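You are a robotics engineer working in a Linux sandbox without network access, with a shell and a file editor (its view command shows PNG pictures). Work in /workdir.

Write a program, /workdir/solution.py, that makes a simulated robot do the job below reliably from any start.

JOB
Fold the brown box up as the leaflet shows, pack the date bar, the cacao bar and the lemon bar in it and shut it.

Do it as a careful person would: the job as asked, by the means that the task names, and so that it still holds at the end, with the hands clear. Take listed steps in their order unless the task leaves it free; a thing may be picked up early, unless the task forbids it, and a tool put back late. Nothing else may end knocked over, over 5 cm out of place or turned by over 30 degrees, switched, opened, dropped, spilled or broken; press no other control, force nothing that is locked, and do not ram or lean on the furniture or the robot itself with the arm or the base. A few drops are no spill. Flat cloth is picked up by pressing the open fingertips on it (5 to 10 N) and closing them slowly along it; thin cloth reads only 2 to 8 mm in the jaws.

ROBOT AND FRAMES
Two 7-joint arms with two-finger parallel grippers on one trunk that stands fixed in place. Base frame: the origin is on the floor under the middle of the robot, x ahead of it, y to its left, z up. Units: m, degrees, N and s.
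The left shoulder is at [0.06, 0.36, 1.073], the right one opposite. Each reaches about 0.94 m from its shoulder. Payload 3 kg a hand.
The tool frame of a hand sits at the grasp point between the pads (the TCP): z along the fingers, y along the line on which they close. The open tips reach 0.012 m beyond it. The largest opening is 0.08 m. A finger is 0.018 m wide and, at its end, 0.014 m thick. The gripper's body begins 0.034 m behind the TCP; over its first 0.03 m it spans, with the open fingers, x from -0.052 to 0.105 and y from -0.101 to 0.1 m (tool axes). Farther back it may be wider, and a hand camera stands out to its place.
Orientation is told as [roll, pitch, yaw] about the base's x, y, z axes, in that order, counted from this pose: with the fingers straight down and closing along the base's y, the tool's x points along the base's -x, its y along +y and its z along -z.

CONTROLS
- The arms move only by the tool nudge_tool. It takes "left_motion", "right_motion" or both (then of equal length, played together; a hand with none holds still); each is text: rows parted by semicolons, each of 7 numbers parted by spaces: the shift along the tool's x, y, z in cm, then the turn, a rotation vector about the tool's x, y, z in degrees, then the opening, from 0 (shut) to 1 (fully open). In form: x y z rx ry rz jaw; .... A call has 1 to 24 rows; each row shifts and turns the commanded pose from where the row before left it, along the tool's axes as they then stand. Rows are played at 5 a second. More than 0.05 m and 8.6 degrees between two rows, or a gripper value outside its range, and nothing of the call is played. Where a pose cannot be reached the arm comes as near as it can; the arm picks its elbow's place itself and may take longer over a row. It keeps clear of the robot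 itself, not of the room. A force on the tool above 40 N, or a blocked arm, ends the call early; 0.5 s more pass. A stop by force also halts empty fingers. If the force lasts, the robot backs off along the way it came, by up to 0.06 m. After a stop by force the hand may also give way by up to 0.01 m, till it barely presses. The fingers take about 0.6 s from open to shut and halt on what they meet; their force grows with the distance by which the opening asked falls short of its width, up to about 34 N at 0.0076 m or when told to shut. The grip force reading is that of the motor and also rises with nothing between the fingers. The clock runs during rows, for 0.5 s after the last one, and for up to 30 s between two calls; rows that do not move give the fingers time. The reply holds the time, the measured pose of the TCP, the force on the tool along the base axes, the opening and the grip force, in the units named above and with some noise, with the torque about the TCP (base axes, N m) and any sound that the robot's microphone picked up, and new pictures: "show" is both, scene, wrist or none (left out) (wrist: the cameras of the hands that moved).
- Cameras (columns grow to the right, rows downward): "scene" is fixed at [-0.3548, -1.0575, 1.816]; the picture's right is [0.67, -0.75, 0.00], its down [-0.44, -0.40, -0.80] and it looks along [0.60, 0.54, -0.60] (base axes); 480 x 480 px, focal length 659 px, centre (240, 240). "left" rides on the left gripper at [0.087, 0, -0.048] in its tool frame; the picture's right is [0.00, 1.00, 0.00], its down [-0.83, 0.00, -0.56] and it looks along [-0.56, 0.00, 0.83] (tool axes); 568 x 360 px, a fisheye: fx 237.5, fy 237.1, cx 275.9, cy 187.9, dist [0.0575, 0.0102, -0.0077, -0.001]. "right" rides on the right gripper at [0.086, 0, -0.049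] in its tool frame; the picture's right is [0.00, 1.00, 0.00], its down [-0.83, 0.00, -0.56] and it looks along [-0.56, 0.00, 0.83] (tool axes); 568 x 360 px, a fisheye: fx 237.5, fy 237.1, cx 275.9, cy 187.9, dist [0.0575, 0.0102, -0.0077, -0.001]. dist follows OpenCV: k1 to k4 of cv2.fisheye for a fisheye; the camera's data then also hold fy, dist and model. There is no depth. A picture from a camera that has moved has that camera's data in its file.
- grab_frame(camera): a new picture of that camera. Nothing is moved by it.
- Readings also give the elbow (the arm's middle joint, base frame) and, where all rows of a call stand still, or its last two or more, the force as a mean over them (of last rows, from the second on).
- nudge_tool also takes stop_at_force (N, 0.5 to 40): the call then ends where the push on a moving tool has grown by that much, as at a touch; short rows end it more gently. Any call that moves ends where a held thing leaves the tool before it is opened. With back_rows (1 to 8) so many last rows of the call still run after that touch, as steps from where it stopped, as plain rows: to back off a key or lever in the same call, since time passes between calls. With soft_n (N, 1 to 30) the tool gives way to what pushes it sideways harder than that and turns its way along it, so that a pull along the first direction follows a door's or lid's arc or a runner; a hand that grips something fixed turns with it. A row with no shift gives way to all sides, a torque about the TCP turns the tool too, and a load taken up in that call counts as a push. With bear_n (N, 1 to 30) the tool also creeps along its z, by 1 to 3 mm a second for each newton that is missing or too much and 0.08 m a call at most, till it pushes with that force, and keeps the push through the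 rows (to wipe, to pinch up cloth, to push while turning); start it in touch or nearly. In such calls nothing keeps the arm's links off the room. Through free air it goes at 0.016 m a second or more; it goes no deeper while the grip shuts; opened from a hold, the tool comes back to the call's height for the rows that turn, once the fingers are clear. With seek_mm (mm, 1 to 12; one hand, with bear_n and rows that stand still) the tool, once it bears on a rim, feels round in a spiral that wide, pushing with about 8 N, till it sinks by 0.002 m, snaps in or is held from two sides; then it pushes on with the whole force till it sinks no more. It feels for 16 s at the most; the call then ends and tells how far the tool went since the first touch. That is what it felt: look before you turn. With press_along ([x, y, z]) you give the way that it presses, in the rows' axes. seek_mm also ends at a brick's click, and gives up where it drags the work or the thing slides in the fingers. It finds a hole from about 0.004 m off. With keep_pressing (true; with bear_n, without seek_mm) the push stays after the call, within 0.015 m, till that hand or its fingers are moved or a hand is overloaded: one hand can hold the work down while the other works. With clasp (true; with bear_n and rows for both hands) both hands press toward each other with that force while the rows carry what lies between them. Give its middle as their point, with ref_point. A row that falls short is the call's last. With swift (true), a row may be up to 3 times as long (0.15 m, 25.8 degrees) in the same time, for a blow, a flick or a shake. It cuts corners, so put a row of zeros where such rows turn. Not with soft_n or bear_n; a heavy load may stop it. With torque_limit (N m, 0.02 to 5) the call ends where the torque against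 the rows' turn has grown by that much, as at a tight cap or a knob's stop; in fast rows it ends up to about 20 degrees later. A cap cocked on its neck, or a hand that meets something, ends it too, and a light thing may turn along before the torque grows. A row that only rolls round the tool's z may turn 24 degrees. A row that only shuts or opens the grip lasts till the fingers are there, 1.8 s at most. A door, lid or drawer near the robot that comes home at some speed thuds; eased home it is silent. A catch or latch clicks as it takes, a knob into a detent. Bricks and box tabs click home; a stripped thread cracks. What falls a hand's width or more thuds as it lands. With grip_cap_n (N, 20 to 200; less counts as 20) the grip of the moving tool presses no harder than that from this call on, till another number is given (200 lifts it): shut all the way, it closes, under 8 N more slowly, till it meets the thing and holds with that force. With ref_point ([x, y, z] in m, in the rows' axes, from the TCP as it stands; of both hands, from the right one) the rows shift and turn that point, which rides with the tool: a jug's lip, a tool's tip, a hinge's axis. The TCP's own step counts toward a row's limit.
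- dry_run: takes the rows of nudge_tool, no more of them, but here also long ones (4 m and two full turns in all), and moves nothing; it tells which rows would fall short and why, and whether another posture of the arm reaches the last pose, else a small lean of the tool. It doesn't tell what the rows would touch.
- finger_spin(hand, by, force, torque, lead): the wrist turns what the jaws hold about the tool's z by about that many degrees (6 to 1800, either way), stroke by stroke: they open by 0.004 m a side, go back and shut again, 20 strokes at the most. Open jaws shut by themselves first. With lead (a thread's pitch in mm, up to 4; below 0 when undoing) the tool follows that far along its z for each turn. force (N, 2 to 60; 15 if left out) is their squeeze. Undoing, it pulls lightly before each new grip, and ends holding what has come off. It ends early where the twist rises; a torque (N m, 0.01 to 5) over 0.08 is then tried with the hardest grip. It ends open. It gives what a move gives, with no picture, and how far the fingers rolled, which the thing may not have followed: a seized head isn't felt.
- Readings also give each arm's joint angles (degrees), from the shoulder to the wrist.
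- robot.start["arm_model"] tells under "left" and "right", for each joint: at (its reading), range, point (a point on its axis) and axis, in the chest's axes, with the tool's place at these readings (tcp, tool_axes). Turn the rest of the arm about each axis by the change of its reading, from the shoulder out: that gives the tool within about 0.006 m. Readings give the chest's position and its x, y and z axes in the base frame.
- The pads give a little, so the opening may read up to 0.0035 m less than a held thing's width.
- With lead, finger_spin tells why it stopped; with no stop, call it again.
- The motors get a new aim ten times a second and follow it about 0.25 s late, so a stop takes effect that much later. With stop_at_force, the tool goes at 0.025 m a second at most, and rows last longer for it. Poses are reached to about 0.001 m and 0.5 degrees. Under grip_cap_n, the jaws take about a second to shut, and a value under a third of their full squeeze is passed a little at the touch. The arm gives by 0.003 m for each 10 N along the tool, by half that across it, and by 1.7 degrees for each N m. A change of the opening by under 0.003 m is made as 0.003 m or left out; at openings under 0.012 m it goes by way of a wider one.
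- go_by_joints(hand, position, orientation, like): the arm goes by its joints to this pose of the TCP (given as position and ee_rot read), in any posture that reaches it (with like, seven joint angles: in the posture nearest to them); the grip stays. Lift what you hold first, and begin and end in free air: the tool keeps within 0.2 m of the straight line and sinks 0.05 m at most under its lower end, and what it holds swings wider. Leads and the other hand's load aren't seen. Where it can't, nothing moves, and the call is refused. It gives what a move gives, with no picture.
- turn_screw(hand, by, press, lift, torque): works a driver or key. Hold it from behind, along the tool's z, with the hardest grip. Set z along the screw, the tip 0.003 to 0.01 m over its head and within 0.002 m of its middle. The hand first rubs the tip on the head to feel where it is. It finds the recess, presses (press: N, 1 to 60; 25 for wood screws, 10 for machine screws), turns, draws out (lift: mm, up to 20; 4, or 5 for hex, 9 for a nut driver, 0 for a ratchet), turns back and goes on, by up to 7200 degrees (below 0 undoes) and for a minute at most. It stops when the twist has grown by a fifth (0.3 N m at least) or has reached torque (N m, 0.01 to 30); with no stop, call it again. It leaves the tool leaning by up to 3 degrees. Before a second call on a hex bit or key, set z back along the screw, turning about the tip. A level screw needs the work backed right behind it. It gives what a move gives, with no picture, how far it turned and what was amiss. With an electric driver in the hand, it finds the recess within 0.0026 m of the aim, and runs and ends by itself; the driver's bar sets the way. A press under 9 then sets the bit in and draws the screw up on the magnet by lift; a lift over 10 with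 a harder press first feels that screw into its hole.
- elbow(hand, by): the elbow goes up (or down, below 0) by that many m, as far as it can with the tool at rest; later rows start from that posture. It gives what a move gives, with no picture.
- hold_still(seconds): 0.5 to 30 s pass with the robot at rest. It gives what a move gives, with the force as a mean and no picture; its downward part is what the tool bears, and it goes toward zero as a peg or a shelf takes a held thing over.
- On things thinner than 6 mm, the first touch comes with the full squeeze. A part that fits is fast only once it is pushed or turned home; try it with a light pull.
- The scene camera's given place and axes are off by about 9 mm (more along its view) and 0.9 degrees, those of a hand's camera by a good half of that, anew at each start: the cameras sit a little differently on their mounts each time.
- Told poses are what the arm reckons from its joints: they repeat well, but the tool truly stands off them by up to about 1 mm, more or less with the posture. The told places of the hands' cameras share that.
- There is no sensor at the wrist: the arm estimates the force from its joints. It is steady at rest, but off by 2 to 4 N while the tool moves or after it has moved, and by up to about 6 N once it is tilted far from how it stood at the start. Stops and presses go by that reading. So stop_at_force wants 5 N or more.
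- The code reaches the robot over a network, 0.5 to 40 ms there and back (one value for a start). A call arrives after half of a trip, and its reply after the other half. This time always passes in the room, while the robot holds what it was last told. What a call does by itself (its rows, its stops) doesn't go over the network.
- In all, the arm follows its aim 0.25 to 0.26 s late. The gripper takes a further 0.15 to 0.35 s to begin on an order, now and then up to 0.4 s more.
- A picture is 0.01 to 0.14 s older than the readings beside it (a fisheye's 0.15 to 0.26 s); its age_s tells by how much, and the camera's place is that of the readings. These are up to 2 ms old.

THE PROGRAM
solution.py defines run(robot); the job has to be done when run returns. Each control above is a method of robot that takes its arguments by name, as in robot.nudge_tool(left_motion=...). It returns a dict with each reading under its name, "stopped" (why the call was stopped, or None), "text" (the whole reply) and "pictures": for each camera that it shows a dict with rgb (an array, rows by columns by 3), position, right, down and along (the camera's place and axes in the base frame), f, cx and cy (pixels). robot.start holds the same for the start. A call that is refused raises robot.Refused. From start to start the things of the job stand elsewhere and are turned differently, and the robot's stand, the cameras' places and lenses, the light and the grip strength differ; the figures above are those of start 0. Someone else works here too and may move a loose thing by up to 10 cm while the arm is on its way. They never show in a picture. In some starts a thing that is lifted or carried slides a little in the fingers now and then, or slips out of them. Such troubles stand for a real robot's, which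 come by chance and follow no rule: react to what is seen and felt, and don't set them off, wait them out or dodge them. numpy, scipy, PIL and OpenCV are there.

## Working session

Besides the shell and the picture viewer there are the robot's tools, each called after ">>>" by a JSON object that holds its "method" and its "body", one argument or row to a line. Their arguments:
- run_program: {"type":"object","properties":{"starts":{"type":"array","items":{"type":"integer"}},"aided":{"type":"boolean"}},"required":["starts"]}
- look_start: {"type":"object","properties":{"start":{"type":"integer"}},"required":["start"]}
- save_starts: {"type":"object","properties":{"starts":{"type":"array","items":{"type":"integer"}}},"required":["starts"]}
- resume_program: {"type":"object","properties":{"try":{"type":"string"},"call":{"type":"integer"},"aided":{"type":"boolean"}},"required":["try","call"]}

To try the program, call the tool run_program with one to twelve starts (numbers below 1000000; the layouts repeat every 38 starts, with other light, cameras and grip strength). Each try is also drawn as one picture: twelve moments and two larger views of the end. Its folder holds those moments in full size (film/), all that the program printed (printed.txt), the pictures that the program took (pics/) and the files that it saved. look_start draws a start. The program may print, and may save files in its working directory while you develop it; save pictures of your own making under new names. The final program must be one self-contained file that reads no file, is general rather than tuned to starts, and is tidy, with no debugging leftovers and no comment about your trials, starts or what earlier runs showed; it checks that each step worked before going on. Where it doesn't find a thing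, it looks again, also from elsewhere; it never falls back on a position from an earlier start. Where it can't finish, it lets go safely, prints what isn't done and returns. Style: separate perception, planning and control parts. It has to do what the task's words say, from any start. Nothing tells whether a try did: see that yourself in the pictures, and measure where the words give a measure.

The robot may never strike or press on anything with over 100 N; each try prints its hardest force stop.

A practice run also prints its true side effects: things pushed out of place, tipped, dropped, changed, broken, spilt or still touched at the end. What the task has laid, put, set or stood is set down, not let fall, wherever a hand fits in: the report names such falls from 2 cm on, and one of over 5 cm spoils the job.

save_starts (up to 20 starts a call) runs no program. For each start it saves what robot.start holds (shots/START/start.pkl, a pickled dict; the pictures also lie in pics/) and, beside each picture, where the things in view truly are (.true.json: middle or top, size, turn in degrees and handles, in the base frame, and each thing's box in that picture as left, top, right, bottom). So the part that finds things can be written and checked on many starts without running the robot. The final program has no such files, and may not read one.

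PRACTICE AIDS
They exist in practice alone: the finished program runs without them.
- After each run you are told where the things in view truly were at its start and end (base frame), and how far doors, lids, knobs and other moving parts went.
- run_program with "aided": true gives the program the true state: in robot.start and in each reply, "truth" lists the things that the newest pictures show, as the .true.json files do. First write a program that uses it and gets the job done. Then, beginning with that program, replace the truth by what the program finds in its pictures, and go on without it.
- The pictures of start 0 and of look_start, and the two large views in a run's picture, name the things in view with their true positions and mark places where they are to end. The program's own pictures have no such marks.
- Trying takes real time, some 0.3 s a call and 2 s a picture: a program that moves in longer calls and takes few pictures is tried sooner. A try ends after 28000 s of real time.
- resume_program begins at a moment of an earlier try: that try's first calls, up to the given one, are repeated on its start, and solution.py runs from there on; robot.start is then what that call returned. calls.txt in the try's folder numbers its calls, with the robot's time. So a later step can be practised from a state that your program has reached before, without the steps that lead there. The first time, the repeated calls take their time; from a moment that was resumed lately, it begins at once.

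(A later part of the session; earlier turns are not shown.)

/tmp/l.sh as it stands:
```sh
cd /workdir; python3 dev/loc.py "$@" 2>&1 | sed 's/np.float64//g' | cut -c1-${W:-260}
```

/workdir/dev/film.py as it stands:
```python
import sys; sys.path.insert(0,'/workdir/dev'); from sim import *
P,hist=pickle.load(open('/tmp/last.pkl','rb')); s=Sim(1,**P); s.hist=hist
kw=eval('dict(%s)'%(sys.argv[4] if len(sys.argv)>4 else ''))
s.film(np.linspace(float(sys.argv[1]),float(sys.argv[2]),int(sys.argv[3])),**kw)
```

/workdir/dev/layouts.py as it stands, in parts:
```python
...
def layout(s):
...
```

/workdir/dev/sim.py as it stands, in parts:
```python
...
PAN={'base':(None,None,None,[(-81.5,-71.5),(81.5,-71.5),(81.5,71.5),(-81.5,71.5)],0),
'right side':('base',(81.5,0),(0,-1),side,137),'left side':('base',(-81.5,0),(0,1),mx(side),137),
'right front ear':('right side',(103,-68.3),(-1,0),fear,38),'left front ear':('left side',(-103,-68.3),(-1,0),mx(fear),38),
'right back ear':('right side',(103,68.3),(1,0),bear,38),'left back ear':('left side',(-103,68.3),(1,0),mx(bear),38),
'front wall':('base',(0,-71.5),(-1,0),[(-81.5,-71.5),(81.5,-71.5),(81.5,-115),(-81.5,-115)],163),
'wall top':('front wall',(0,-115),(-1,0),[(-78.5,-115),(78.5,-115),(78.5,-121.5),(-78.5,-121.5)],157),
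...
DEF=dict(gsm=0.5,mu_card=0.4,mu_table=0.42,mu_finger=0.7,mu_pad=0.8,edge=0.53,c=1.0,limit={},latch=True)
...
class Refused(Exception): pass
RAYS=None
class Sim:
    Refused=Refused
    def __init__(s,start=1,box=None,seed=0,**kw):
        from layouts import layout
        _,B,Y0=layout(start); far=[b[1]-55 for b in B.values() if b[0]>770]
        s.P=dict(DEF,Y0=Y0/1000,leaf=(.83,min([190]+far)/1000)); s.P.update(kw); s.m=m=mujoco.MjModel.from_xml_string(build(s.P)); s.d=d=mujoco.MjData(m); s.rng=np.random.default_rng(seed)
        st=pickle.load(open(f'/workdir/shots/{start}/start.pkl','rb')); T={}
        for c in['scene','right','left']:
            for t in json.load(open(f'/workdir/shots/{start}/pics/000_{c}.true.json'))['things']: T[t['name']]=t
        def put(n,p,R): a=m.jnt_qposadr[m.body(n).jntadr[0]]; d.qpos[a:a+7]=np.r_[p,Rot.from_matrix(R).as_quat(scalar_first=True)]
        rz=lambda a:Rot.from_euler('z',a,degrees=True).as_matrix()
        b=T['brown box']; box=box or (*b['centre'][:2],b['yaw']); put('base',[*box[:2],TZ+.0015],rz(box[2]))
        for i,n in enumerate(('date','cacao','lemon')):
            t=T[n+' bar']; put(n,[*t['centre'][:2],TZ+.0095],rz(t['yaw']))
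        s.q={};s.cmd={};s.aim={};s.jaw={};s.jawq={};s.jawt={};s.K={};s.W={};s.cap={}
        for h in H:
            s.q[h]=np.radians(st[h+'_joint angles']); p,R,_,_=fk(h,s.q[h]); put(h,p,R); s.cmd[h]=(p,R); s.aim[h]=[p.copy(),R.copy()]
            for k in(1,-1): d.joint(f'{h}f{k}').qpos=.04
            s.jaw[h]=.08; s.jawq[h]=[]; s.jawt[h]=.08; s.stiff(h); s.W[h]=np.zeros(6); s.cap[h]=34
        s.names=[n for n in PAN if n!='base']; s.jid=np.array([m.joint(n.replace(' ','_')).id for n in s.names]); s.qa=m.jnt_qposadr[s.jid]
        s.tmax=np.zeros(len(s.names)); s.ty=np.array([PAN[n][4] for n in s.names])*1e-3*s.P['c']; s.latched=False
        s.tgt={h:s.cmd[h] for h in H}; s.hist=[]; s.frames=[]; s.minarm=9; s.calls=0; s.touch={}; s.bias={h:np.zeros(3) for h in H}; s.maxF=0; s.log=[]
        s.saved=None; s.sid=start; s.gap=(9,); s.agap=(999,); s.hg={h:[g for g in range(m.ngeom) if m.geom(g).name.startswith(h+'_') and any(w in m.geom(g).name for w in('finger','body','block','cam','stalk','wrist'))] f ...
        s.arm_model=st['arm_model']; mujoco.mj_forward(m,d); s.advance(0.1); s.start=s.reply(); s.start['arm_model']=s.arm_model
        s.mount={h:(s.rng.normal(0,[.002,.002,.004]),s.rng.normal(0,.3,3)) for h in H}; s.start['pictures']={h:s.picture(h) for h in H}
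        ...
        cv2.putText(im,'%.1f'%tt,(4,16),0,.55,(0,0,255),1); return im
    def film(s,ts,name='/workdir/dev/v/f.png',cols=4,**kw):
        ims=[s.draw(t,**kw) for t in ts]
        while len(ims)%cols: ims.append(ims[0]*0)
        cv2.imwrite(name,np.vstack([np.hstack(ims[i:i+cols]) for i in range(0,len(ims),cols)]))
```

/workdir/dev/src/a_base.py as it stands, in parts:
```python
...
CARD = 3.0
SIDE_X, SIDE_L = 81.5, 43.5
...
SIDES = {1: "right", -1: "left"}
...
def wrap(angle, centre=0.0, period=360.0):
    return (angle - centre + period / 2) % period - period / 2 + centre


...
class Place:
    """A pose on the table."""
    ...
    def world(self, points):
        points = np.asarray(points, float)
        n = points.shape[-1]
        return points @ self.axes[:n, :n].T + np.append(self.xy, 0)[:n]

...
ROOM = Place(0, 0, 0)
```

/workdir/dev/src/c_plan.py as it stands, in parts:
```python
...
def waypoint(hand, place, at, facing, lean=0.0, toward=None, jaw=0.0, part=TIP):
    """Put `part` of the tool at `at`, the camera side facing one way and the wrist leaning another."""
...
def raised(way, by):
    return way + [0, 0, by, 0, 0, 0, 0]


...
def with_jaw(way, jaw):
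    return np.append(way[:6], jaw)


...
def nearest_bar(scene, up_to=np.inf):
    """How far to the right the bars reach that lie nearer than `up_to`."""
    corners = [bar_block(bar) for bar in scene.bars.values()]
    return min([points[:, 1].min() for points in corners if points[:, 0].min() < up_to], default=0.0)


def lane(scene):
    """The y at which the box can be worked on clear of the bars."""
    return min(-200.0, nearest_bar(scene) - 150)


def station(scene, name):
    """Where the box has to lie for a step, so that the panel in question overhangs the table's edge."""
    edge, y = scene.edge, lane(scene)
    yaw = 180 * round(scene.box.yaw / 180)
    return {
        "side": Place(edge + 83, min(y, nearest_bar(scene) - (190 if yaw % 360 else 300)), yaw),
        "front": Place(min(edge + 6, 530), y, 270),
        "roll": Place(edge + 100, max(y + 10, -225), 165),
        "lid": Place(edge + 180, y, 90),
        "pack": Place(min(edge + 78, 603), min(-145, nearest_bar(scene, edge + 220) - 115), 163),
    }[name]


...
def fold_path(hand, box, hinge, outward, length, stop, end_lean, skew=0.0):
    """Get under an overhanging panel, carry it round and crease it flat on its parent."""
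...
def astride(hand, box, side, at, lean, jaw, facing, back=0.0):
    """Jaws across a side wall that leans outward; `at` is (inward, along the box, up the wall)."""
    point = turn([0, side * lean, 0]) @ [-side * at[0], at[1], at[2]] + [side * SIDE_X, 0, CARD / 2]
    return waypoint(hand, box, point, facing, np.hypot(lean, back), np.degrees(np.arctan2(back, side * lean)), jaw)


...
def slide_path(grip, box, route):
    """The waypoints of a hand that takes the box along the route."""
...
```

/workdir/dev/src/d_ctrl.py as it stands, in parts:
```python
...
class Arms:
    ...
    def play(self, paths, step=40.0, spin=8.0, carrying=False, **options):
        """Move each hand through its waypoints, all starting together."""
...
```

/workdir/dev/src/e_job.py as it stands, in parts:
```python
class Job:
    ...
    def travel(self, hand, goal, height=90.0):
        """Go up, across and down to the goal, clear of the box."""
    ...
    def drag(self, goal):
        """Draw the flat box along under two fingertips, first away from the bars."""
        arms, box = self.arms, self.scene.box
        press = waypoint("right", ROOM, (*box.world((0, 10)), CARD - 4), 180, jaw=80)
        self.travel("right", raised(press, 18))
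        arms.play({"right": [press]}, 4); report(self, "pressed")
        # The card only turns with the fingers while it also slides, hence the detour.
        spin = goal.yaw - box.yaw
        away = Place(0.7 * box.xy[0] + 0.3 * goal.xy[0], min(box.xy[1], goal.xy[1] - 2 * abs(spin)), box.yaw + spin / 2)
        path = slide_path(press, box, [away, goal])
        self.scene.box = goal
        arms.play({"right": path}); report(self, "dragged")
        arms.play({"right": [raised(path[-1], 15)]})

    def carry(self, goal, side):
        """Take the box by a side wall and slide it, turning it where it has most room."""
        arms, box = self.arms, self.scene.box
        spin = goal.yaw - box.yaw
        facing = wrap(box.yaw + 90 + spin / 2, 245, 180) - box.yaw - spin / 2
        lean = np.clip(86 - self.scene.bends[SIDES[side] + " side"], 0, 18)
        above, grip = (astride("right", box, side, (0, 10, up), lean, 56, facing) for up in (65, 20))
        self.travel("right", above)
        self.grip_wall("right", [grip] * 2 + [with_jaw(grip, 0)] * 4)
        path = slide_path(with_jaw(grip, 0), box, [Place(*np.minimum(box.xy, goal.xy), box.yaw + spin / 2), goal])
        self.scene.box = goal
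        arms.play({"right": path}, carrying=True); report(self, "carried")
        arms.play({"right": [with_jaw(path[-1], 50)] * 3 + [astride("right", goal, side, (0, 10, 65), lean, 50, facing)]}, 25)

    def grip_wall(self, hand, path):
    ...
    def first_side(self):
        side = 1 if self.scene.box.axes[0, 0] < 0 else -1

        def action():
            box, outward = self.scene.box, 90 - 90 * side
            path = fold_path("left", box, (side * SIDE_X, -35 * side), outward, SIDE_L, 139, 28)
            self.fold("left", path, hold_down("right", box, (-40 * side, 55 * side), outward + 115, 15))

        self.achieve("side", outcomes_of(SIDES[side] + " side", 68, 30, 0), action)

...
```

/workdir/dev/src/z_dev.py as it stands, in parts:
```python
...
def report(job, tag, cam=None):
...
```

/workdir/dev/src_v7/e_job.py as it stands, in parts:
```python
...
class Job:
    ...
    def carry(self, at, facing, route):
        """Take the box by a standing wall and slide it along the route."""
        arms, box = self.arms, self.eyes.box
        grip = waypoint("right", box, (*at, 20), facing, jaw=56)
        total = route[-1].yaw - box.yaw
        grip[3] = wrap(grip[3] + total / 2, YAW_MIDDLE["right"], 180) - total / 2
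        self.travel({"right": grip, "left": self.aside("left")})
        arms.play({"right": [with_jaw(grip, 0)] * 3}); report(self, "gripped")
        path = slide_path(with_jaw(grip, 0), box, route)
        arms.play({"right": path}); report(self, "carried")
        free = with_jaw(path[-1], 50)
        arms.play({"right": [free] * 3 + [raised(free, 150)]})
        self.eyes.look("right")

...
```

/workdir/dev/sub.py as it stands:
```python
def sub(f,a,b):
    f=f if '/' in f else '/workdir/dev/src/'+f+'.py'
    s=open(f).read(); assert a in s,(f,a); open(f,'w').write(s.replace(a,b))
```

```bash
cd /workdir/dev; cp -r src src_v8; cat > /tmp/p.py <<'EOF'
import sys; sys.path.insert(0,'/workdir/dev')
from sub import sub
sub('c_plan','''def station(scene, name):
    """Where the box has to lie for a step, so that the panel in question overhangs the table's edge."""
    edge, y = scene.edge, lane(scene)
    yaw = 180 * round(scene.box.yaw / 180)
    return {
        "side": Place(edge + 83, min(y, nearest_bar(scene) - (190 if yaw % 360 else 300)), yaw),
''','''def near_side(box):
    """The side of the flat box that faces the robot, and the spot along it at which to lift it."""
    side = 1 if box.axes[0, 0] < 0 else -1
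    return side, side * np.interp(wrap(box.yaw, 0, 180), [-30, 0, 20], [10, -35, -48])


def station(scene, name):
    """Where the box has to lie for a step, so that the panel in question overhangs the table's edge."""
    edge, y = scene.edge, lane(scene)
    square = 180 * round(scene.box.yaw / 180)
    flat = Place(0, 0, np.clip(scene.box.yaw, square - 30, square + 30))
    side, along = near_side(flat)
    return {
        "side": Place(edge - 36 - flat.world((side * 119, along))[0], min(y, nearest_bar(scene) - (190 if side > 0 else 300)), flat.yaw),
''')
sub('e_job','''        press = waypoint("right", ROOM, (*box.world((0, 10)), CARD - 4), 180, jaw=80)
        self.travel("right", raised(press, 18))
        arms.play({"right": [press]}, 4); report(self, "pressed")
        # The card only turns with the fingers while it also slides, hence the detour.
        spin = goal.yaw - box.yaw
        away = Place(0.7 * box.xy[0] + 0.3 * goal.xy[0], min(box.xy[1], goal.xy[1] - 2 * abs(spin)), box.yaw + spin / 2)
        path = slide_path(press, box, [away, goal])
        self.scene.box = goal
        arms.play({"right": path}); report(self, "dragged")
''','''        # The fingers slip on the card, so they go a little farther than it has to.
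        slip = (goal.xy - box.xy) / 5
        press = waypoint("right", ROOM, (*box.world((0, 30)) - slip / 2, CARD - 6), 180, jaw=80)
        self.travel("right", raised(press, 18))
        arms.play({"right": [press]}, 4); report(self, "pressed")
        end = Place(*goal.xy + slip, goal.yaw)
        path = slide_path(press, box, [Place(box.xy[0], min(box.xy[1], end.xy[1]), box.yaw), end])
        self.scene.box = goal
        arms.play({"right": path}, 8); report(self, "dragged")
''')
sub('e_job','''        lean = np.clip(86 - self.scene.bends[SIDES[side] + " side"], 0, 18)
        above, grip = (astride("right", box, side, (0, 10, up), lean, 56, facing) for up in (65, 20))
        self.travel("right", above)
''','''        inward = (self.scene.bends[SIDES[side] + " side"] - 90) / 2
        grip = astride("right", box, side, (inward, 10, 20), 0, 56, facing)
        self.travel("right", raised(grip, 45))
''')
sub('e_job','''        arms.play({"right": [with_jaw(path[-1], 50)] * 3 + [astride("right", goal, side, (0, 10, 65), lean, 50, facing)]}, 25)
''','''        free = with_jaw(path[-1], 50)
        arms.play({"right": [free] * 4 + [raised(free, 45)]}, 25)
''')
sub('e_job','''        side = 1 if self.scene.box.axes[0, 0] < 0 else -1

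        def action():
            box, outward = self.scene.box, 90 - 90 * side
            path = fold_path("left", box, (side * SIDE_X, -35 * side), outward, SIDE_L, 139, 28)
''','''        side = near_side(self.scene.box)[0]

        def action():
            box, outward = self.scene.box, 90 - 90 * side
            path = fold_path("left", box, (side * SIDE_X, near_side(box)[1]), outward, SIDE_L, 139, 28)
''')
sub('/workdir/dev/sim.py',"s.P=dict(DEF,Y0=Y0/1000,leaf=(.83,min([190]+far)/1000))","b0=layout(start)[0]; s.P=dict(DEF,Y0=Y0/1000,leaf=(max(.83,LEAFX(b0)),min([190]+far)/1000))")
sub('/workdir/dev/sim.py',"RAYS=None\nclass","""RAYS=None
def LEAFX(b):
    c,n=np.cos(np.radians(b[2])),np.sin(np.radians(b[2])); return max(b[0]+c*x-n*y for p in PAN.values() for x,y in p[3])/1000+.012
class""")
EOF
python3 /tmp/p.py; cat layouts.py; python3 -c "
from layouts import layout
from sim import LEAFX
for s in range(38):
    b,B,Y=layout(s); print(s,[round(v) for v in b],round(LEAFX(b),3),Y,{k:[round(x) for x in v] for k,v in B.items()})
"
```

```text
import json,numpy as np
def layout(s):
    T={}; Y=None
    for c in ['scene','right','left']:
        for t in json.load(open(f'/workdir/shots/{s}/pics/000_{c}.true.json'))['things']:
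            T[t['name']]=t
            if t['name']=='pothos cutting': Y=t['centre'][1]*1000
    bars={n:(*(np.array(T[n+' bar']['centre'][:2])*1000),T[n+' bar']['yaw']) for n in('date','cacao','lemon')}
    b=T['brown box']
    return (b['centre'][0]*1000,b['centre'][1]*1000,b['yaw']),bars,Y
0 [694, -196, 168] 0.848 285.0 {'date': [584, 208, -11], 'cacao': [698, 83, 39], 'lemon': [734, 194, 77]}
1 [642, -163, 176] 0.784 285.0 {'date': [613, 154, 143], 'cacao': [695, 129, 174], 'lemon': [808, 141, -93]}
2 [679, -195, -170] 0.842 285.0 {'date': [604, 109, 53], 'cacao': [699, 87, 9], 'lemon': [816, 107, 55]}
3 [736, -271, 151] 0.906 235.0 {'date': [596, 132, 150], 'cacao': [810, 29, 3], 'lemon': [609, 6, 179]}
4 [693, -174, 157] 0.858 185.0 {'date': [615, 105, 111], 'cacao': [739, 27, -111], 'lemon': [846, 40, -31]}
5 [661, -70, -159] 0.86 385.0 {'date': [581, 140, 176], 'cacao': [737, 201, -140], 'lemon': [613, 265, -60]}
6 [687, -125, -172] 0.843 335.0 {'date': [588, 235, 34], 'cacao': [818, 144, 149], 'lemon': [701, 98, 104]}
7 [678, -197, -163] 0.865 285.0 {'date': [577, 57, 29], 'cacao': [733, 74, -79], 'lemon': [852, 159, 53]}
8 [713, -129, -162] 0.903 285.0 {'date': [659, 159, -159], 'cacao': [788, 49, -103], 'lemon': [912, 134, 139]}
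9 [666, -173, -178] 0.805 285.0 {'date': [617, 122, 123], 'cacao': [859, 130, 46], 'lemon': [734, 106, 115]}
10 [704, -184, 179] 0.842 285.0 {'date': [647, 110, 160], 'cacao': [816, 47, 40], 'lemon': [747, 190, -13]}
11 [741, -163, 19] 0.903 385.0 {'date': [849, 137, -32], 'cacao': [628, 210, -114], 'lemon': [851, 260, -100]}
12 [712, -254, 165] 0.869 235.0 {'date': [612, 65, -126], 'cacao': [824, 116, 7], 'lemon': [785, 4, 67]}
13 [722, -226, 167] 0.877 185.0 {'date': [597, -35, 76], 'cacao': [870, 85, -105], 'lemon': [717, 2, -170]}
14 [652, -187, -167] 0.825 285.0 {'date': [594, 78, -149], 'cacao': [709, 186, 173], 'lemon': [779, 78, 0]}
15 [717, -181, -179] 0.855 285.0 {'date': [681, 100, -169], 'cacao': [723, 197, 85], 'lemon': [856, 143, 23]}
16 [640, -278, 172] 0.788 185.0 {'date': [623, 4, 21], 'cacao': [686, 106, -66], 'lemon': [834, 48, 36]}
17 [695, -200, 170] 0.846 285.0 {'date': [569, 45, -173], 'cacao': [766, 127, 132], 'lemon': [661, 141, -167]}
18 [710, -234, -179] 0.848 185.0 {'date': [574, 28, -10], 'cacao': [681, 22, -45], 'lemon': [831, 7, -70]}
19 [642, -173, -177] 0.782 285.0 {'date': [815, 136, -36], 'cacao': [638, 212, 73], 'lemon': [629, 100, -161]}
20 [658, -118, -161] 0.851 335.0 {'date': [629, 230, -144], 'cacao': [687, 131, -97], 'lemon': [786, 245, 118]}
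21 [722, -177, -175] 0.866 285.0 {'date': [592, 68, -173], 'cacao': [726, 96, 82], 'lemon': [823, 192, -164]}
22 [695, -185, 173] 0.842 285.0 {'date': [603, 156, 90], 'cacao': [783, 100, -157], 'lemon': [595, 38, -15]}
23 [668, -127, -168] 0.838 285.0 {'date': [613, 122, 180], 'cacao': [771, 177, 92], 'lemon': [776, 44, 97]}
24 [671, -198, 158] 0.836 285.0 {'date': [587, 185, 23], 'cacao': [790, 188, 171], 'lemon': [693, 106, -22]}
25 [694, -221, -176] 0.836 235.0 {'date': [715, 141, -177], 'cacao': [780, 11, 103], 'lemon': [857, 118, 29]}
26 [698, -225, -176] 0.84 235.0 {'date': [605, 133, 147], 'cacao': [747, 153, 119], 'lemon': [680, 22, 116]}
27 [698, -285, 18] 0.859 285.0 {'date': [611, 204, -64], 'cacao': [803, 82, 20], 'lemon': [675, 110, 110]}
28 [675, -139, 172] 0.823 285.0 {'date': [665, 169, 80], 'cacao': [762, 66, 70], 'lemon': [769, 190, 7]}
29 [671, -227, -177] 0.811 285.0 {'date': [635, 196, -116], 'cacao': [736, 60, 152], 'lemon': [592, 98, 50]}
30 [710, -83, -180] 0.847 285.0 {'date': [725, 188, 54], 'cacao': [863, 28, 5], 'lemon': [806, 106, 180]}
31 [677, -190, 162] 0.838 185.0 {'date': [619, 25, -17], 'cacao': [805, 88, 78], 'lemon': [806, -6, -41]}
32 [697, -259, -19] 0.89 235.0 {'date': [610, 131, 32], 'cacao': [865, 111, 104], 'lemon': [722, 112, -8]}
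33 [702, -223, 175] 0.846 185.0 {'date': [893, 84, -59], 'cacao': [681, 68, -83], 'lemon': [698, -20, -68]}
34 [720, -237, -175] 0.864 185.0 {'date': [608, -34, 72], 'cacao': [778, 115, -82], 'lemon': [763, -42, 83]}
35 [691, -288, 160] 0.854 185.0 {'date': [612, -12, 148], 'cacao': [763, 19, 116], 'lemon': [871, 51, -175]}
36 [668, -150, -169] 0.834 335.0 {'date': [756, 111, 89], 'cacao': [605, 166, 158], 'lemon': [713, 239, 98]}
37 [693, -139, -147] 0.924 285.0 {'date': [611, 66, -129], 'cacao': [712, 155, -22], 'lemon': [867, 188, -70]}
```

```bash
cd /workdir; export OMP_NUM_THREADS=1; (W=230 bash /tmp/l.sh 1 0 5 "verb=1" > /tmp/o1.txt &  W=230 bash /tmp/l.sh 37 0 3 "verb=1" > /tmp/o37.txt; wait); grep -v "^[a-z]* *t [0-9]" /tmp/o1.txt; echo; grep -v "^[a-z]* *t [0-9]" /tmp/o37.txt
```

```text
== 0 finding the box and the bars t 0.1
    BARS d(613.5, 155.0, 143.0 deg)e(0.5 1.0 0) c(695.5, 130.0, 174.5 deg)e(0.5 1.0 0) l(809.5, 140.5, 87.0 deg)e(1.5 -0.5 0)
      . areas [0.] ; share 0.91 ; edge votes 61.0 ; CAL [1.   1.   0.99 1.   1.  ] [[2.7, 1.4, -2.8, -0.3, -0.2, 0.0], [-4.0, -0.7, -5.0, -0.2, -0.1, -0.1]] (642.0, -163.0, 176.0 deg) 527.0 ; bar date 1.85 0.386 True (613.5, 155.0
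   -- hand gap (9,) arm gap (218, 2.1, (6, 4), '12,0,9,141,0,39,22', '17,4,4,129,3,47,26') touch {} maxF 3
== 1 folding up the first side t 27.5
    LOOK t 42 (615.2, -196.9, 175.5 deg) err(-0.0 0.1 -0.1)
      . areas [0.] ; share 1.00
    LOOK t 66 (621.2, -197.1, 173.9 deg) err(-0.1 0.0 -0.0) rs=68/64/64
      . areas [    0. -3461. -2734.] ; share 0.99
   -- hand gap (29, 55.9, 'left_body', 'right_body') arm gap (47, 55.7, (6, 5), '52,49,-6,95,-45,20,85', '-7,42,16,110,6,32,-111') touch {} maxF 15
== 2 folding up the second side t 66.5
    LOOK t 82 (531.8, -196.7, 268.2 deg) err(0.6 -0.0 0.0)
      . areas [0.] ; share 1.00
    LOOK t 102 (531.9, -199.8, 269.4 deg) err(0.0 0.1 -0.0) rs=68/63/64
      . areas [    0. -3213. -2432.] ; share 1.00
   -- hand gap (58, 93.9, 'left_block', 'right_block') arm gap (53, 93.9, (6, 4), '28,43,21,112,30,9,-78', '1,33,10,130,0,15,-77') touch {} maxF 17
== 3 turning in the ears t 102.3
    LOOK t 129 (535.3, -201.4, 271.4 deg) err(-0.1 0.1 -0.0) rs=68/62/62
      . areas [    0.  -822. -1458.] ; share 1.00
    LOOK t 156 (533.1, -199.9, 272.8 deg) err(0.0 0.1 -0.0) ls=68/64/64
      . areas [    0.  -810. -1738.] ; share 1.00
    LOOK t 182 (530.9, -201.6, 271.3 deg) err(0.0 0.1 -0.0) rs=68/63/63
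      . areas [    0.  -766. -1718.] ; share 1.00
    LOOK t 208 (534.1, -200.3, 269.3 deg) err(-0.2 0.0 0.0) ls=68/63/63
      . areas [    0.  -872. -1496.] ; share 1.00
   -- hand gap (9,) arm gap (126, 169.3, (6, 4), '45,39,3,119,8,0,41', '-21,32,25,130,2,20,-184') touch {} maxF 6
== 4 raising the front wall t 207.9
    LOOK t 236 (539.1, -198.9, 267.3 deg) err(-0.1 0.1 -0.0) ls=68/63/62
      . areas [    0. -4924.] ; share 1.00
   -- hand gap (9,) arm gap (121, 223.9, (6, 5), '81,42,-31,114,-37,-7,101', '-6,32,10,122,21,38,-194') touch {} maxF 7
== 5 rolling the front wall over the ears t 235.7
    LOOK t 251 (629.5, -193.1, 163.4 deg) err(-0.1 0.1 -0.0) ls=68/62/61 fw=38/32/32
      . areas [0.] ; share 0.99
  > sound: click
    LOOK t 335 (628.4, -192.8, 163.3 deg) err(0.4 0.0 -0.1)
      . areas [     0. -14703. -22602. -23054.] ; share 0.99
   -- hand gap (16, 275.1, 'left_body', 'right_wrist') arm gap (84, 275.1, (5, 4), '28,62,10,66,20,45,2', '-2,41,10,107,9,26,-76') touch {} maxF 28

== 0 finding the box and the bars t 0.1
    BARS d(611.0, 66.0, 51.5 deg)e(0.0 0.0 0) c(712.0, 155.0, 157.0 deg)e(0.0 0.0 -1) l(867.5, 188.5, 108.5 deg)e(0.5 0.5 -2)
      . areas [0.] ; share 0.99 ; edge votes 169.0 ; CAL [1.   1.   1.   0.99 0.99] [[2.9, 1.3, -2.8, -0.3, -0.1, 0.0], [-4.3, -0.8, -5.1, -0.2, -0.1, -0.1]] (692.9, -139.0, -147.0 deg) 527.0 ; bar date 1.98 0.38 True (611.0, 66.0
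   -- hand gap (9,) arm gap (214, 11.9, (6, 4), '13,0,9,141,0,39,22', '11,22,8,105,-24,66,-47') touch {} maxF 3
== 1 folding up the first side t 27.9
    LOOK t 45 (635.2, -195.1, -148.2 deg) err(-0.1 -0.0 0.0)
      . areas [0.] ; share 0.99
    LOOK t 54 (622.3, -198.7, -148.6 deg) err(-0.0 -0.1 0.0)
      . areas [0.] ; share 1.00
    LOOK t 80 (626.7, -195.8, -150.3 deg) err(-0.0 -0.1 0.1) rs=68/64/64
      . areas [    0. -3635. -3316.] ; share 0.99
   -- hand gap (45, 68.9, 'left_body', 'right_body') arm gap (30, 69.3, (4, 4), '57,56,-4,78,-32,48,109', '-4,49,16,94,-3,48,-135') touch {} maxF 15
== 2 folding up the second side t 80.0
    LOOK t 95 (531.9, -197.0, -91.5 deg) err(0.2 -0.1 -0.0) rs=68/64/64
      . areas [0.] ; share 1.00
    LOOK t 116 (532.6, -199.9, -90.4 deg) err(0.1 -0.0 -0.0) rs=68/63/63
      . areas [    0. -3317. -2428.] ; share 1.00
   -- hand gap (57, 107.9, 'left_block', 'right_block') arm gap (47, 107.7, (6, 4), '30,43,19,112,34,10,-81', '4,32,8,130,4,15,-81') touch {} maxF 17
== 3 turning in the ears t 116.2
    LOOK t 143 (536.0, -201.5, -88.5 deg) err(0.0 0.1 -0.1) rs=68/62/62
      . areas [    0.  -832. -1444.] ; share 1.00
    LOOK t 170 (534.1, -200.2, -87.2 deg) err(0.2 0.0 -0.1)
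      . areas [    0.  -806. -1738.] ; share 1.00
    LOOK t 196 (531.7, -202.0, -88.8 deg) err(0.3 0.1 -0.1) rs=68/63/63
      . areas [    0.  -762. -1718.] ; share 1.00
    LOOK t 222 (534.7, -200.7, -90.7 deg) err(-0.1 -0.1 -0.0) ls=68/63/63
      . areas [    0.  -874. -1518.] ; share 1.00
   -- hand gap (9,) arm gap (125, 131.9, (5, 4), '36,50,3,88,28,42,16', '-10,21,19,146,33,12,-204') touch {} maxF 6
```

```bash
cd /workdir; export OMP_NUM_THREADS=1; W=230 bash /tmp/l.sh 1 6 7 "verb=1,v=1" > /tmp/o1.txt; sed -n '/== 7/,$p' /tmp/o1.txt; grep -E "hand gap|LOOK|areas" /tmp/o1.txt | head -20
```

```text
== 7 raising the back wall t 417.2
gripped   t 423.3 | l e(0.0 0.1 0.0) F(-0.1 -1.2 0.5) w-1.6 g19 | r e(0.0 -0.0 0.0) F(0.5 0.7 0.3) w3.0 g32
         {'right_pad1_1|right_side': 14.1, 'right_pad1_2|right_side': 17.9, 'right_pad-1_1|right_side': 17.8, 'right_pad-1_2|right_side': 14.1, 'left_front_ear|wall_top': 1.6}
carried   t 426.4 | l e(0.0 0.1 0.0) F(-0.1 -1.6 0.2) w-1.6 g19 | r e(0.2 -0.1 0.2) F(0.3 -0.7 -0.2) w3.0 g32
         {'right_pad1_1|right_side': 13.2, 'right_pad1_2|right_side': 18.7, 'right_pad-1_1|right_side': 18.8, 'right_pad-1_2|right_side': 13.2, 'left_front_ear|wall_top': 1.6}
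    LOOK t 432 (604.1, -145.6, 162.7 deg) err(0.2 -0.1 -0.1) lbe=92/92/87 f=61/57/55
      . areas [0.] ; share 0.99
entered   t 444.0 | l e(0.4 -0.5 9.2) F(-3.0 2.3 14.3) w-1.5 g19 | r e(-0.7 -1.3 0.3) F(-1.8 -3.2 1.8) w-1.6 g19
         {'base|left_finger-1': 13.3, 'right_front_ear|wall_top': 1.6, 'left_front_ear|wall_top': 1.6, 'lid_flap|right_body': 2.2}
lifted    t 448.7 | l e(0.6 -0.7 9.2) F(-2.7 2.2 13.9) w-1.5 g19 | r e(-1.0 -0.4 -0.7) F(-0.7 -1.7 -1.3) w-1.5 g19
         {'base|left_finger-1': 13.1, 'right_front_ear|wall_top': 1.6, 'left_front_ear|wall_top': 1.6, 'lid|right_finger1': 1.0}
over      t 451.2 | l e(0.7 -0.7 9.2) F(-2.6 1.6 14.3) w-1.5 g19 | r e(-0.7 -0.7 -0.7) F(-1.5 -2.6 -1.5) w-1.6 g19
         {'base|left_finger-1': 13.1, 'right_front_ear|wall_top': 1.6, 'left_front_ear|wall_top': 1.5, 'lid|right_pad1_0': 0.6, 'lid|right_pad1_1': 0.4}
    LOOK t 463 (622.7, -116.7, 162.0 deg) err(-0.1 0.0 0.0)
      . areas [     0. -13661.] ; share 0.99
   -- hand gap (9,) arm gap (80, 450.8, (6, 6), '39,55,3,82,-3,42,-63', '1,5,13,142,58,28,-110') touch {('lid_flap', 'right_body'): ((2.2), 443.6), ('lid_flap', 'right_block'): ((2.1), 453.2)} maxF 14
sim t 463 real 29 {'rs': 89, 'ls': 89, 'rfe': 90, 'lfe': 90, 'rbe': 89, 'lbe': 89, 'fw': 90, 'wt': 90, 'iw': 90, 'bw': 29, 'l': 0, 'rw': 88, 'lw': 89, 'f': 58}
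    LOOK t 350 (705.7, -201.0, 89.9 deg) err(-0.1 0.0 0.0)
      . areas [0.] ; share 1.00
    LOOK t 374 (709.7, -202.6, 89.3 deg) err(-0.2 -0.2 -0.1) lbe=92/92/88 f=61/58/57
      . areas [   0. -287.] ; share 1.00
    LOOK t 395 (709.8, -202.5, 89.5 deg) err(-0.1 -0.3 -0.1) lbe=92/92/88 f=61/57/56
      . areas [    0. -2637. -2579.] ; share 1.00
    LOOK t 417 (709.6, -203.5, 89.1 deg) err(-0.3 -0.5 -0.1) lbe=92/92/88 f=61/58/56
      . areas [    0. -2540. -2513.] ; share 1.00
   -- hand gap (32, 386.8, 'left_block', 'right_block') arm gap (43, 386.6, (6, 4), '32,48,17,106,26,11,-73', '0,31,12,133,30,14,-108') touch {} maxF 18
    LOOK t 432 (604.1, -145.6, 162.7 deg) err(0.2 -0.1 -0.1) lbe=92/92/87 f=61/57/55
      . areas [0.] ; share 0.99
    LOOK t 463 (622.7, -116.7, 162.0 deg) err(-0.1 0.0 0.0)
      . areas [     0. -13661.] ; share 0.99
   -- hand gap (9,) arm gap (80, 450.8, (6, 6), '39,55,3,82,-3,42,-63', '1,5,13,142,58,28,-110') touch {('lid_flap', 'right_body'): ((2.2), 443.6), ('lid_flap', 'right_block'): ((2.1), 453.2)} maxF 14
```

```bash
cd /workdir/dev; export OMP_NUM_THREADS=1; python3 film.py 442 458 12 "az=165,el=12,span=.55,centre=(.58,-.25,.82)"; grep -A12 "s10\|back" ../runs/029_start1/printed.txt | cut -c1-200 | head -40
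```

```text
== s10_back
gripped   t 236.3 | l e(0.2 0.1 0.0) F(-0.7 0.5 -0.3) w0.0 g32 | r e(-0.2 -0.3 -0.6) F(0.1 -0.9 0.6) w2.7 g44
carried   t 239.0 | l e(0.3 0.0 0.0) F(-0.7 0.2 -0.4) w0.0 g32 | r e(-0.1 -0.1 0.3) F(-1.0 0.0 2.4) w2.5 g44
    SEE [0.605, -0.146, 0.742] 163.0 0 ls=90 wt=87 lfe=90 iw=92 fw=89 lbe=92 rs=89 rbe=92 llw=89
entered   t 249.2 | l e(1.1 -1.0 9.4) F(-5.1 5.2 17.5) w0.0 g32 | r e(-1.0 -0.5 -0.5) F(0.3 -1.4 0.5) w0.0 g34
lifted    t 253.9 | l e(1.6 -1.2 9.4) F(-2.4 3.9 16.4) w0.0 g32 | r e(0.2 -0.4 -0.4) F(-1.2 -2.5 0.5) w0.0 g33
over      t 256.4 | l e(1.6 -1.3 9.4) F(-2.9 4.0 16.7) w0.0 g32 | r e(0.8 0.2 -0.6) F(-0.4 -2.4 0.5) w0.0 g34
    SEE [0.607, -0.147, 0.741] 164.0 0 iw=92 fw=89 lf=61 rlw=88 rs=89 l=10 lfe=90 rbe=92 bw=83 ls=90 lbe=92
    SEE [0.607, -0.147, 0.741] 164.0 0 iw=92 fw=89 lf=62 lfe=90 rbe=92 ls=90 rlw=88 bw=28 lbe=92 llw=89
== s11_pack
picked    t 268.1 | l e(-0.3 1.0 -0.4) F(-0.2 1.4 1.2) w31.4 g7 | r e(1.0 1.0 -1.4) F(-0.2 -1.1 0.5) w0.0 g33
placed    t 275.5 | l e(0.9 0.1 -0.1) F(-0.4 1.4 -2.2) w40.5 g0 | r e(0.7 1.0 -1.1) F(0.5 -1.3 1.3) w0.0 g34
    SEE [0.607, -0.147, 0.741] 164.0 0 rs=89 wt=87 iw=92 rbe=92 fw=89 bw=28 lbe=92 lfe=90 ls=90 rlw=88
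```

View /workdir/dev/v/f.png

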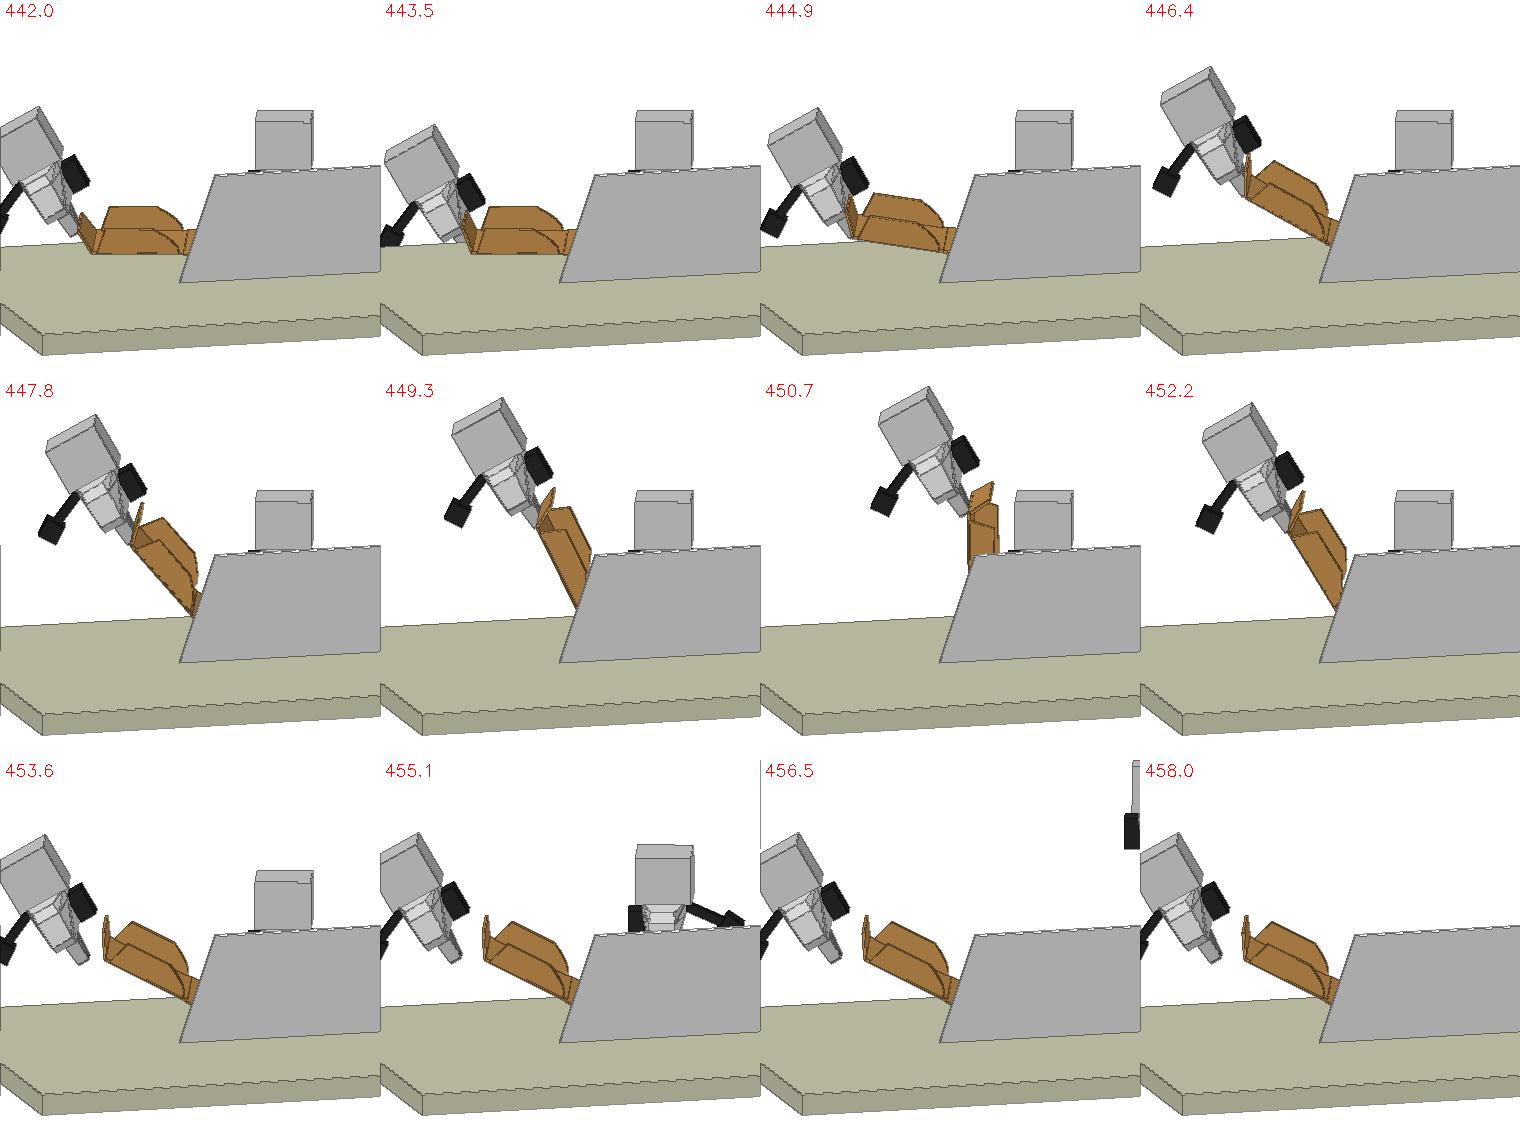

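```bash
cd /workdir/dev; export OMP_NUM_THREADS=1; python3 film.py 458.5 463 8 "az=-15,el=12,span=.55,centre=(.58,-.25,.86)"
```

```text
(no output)
```

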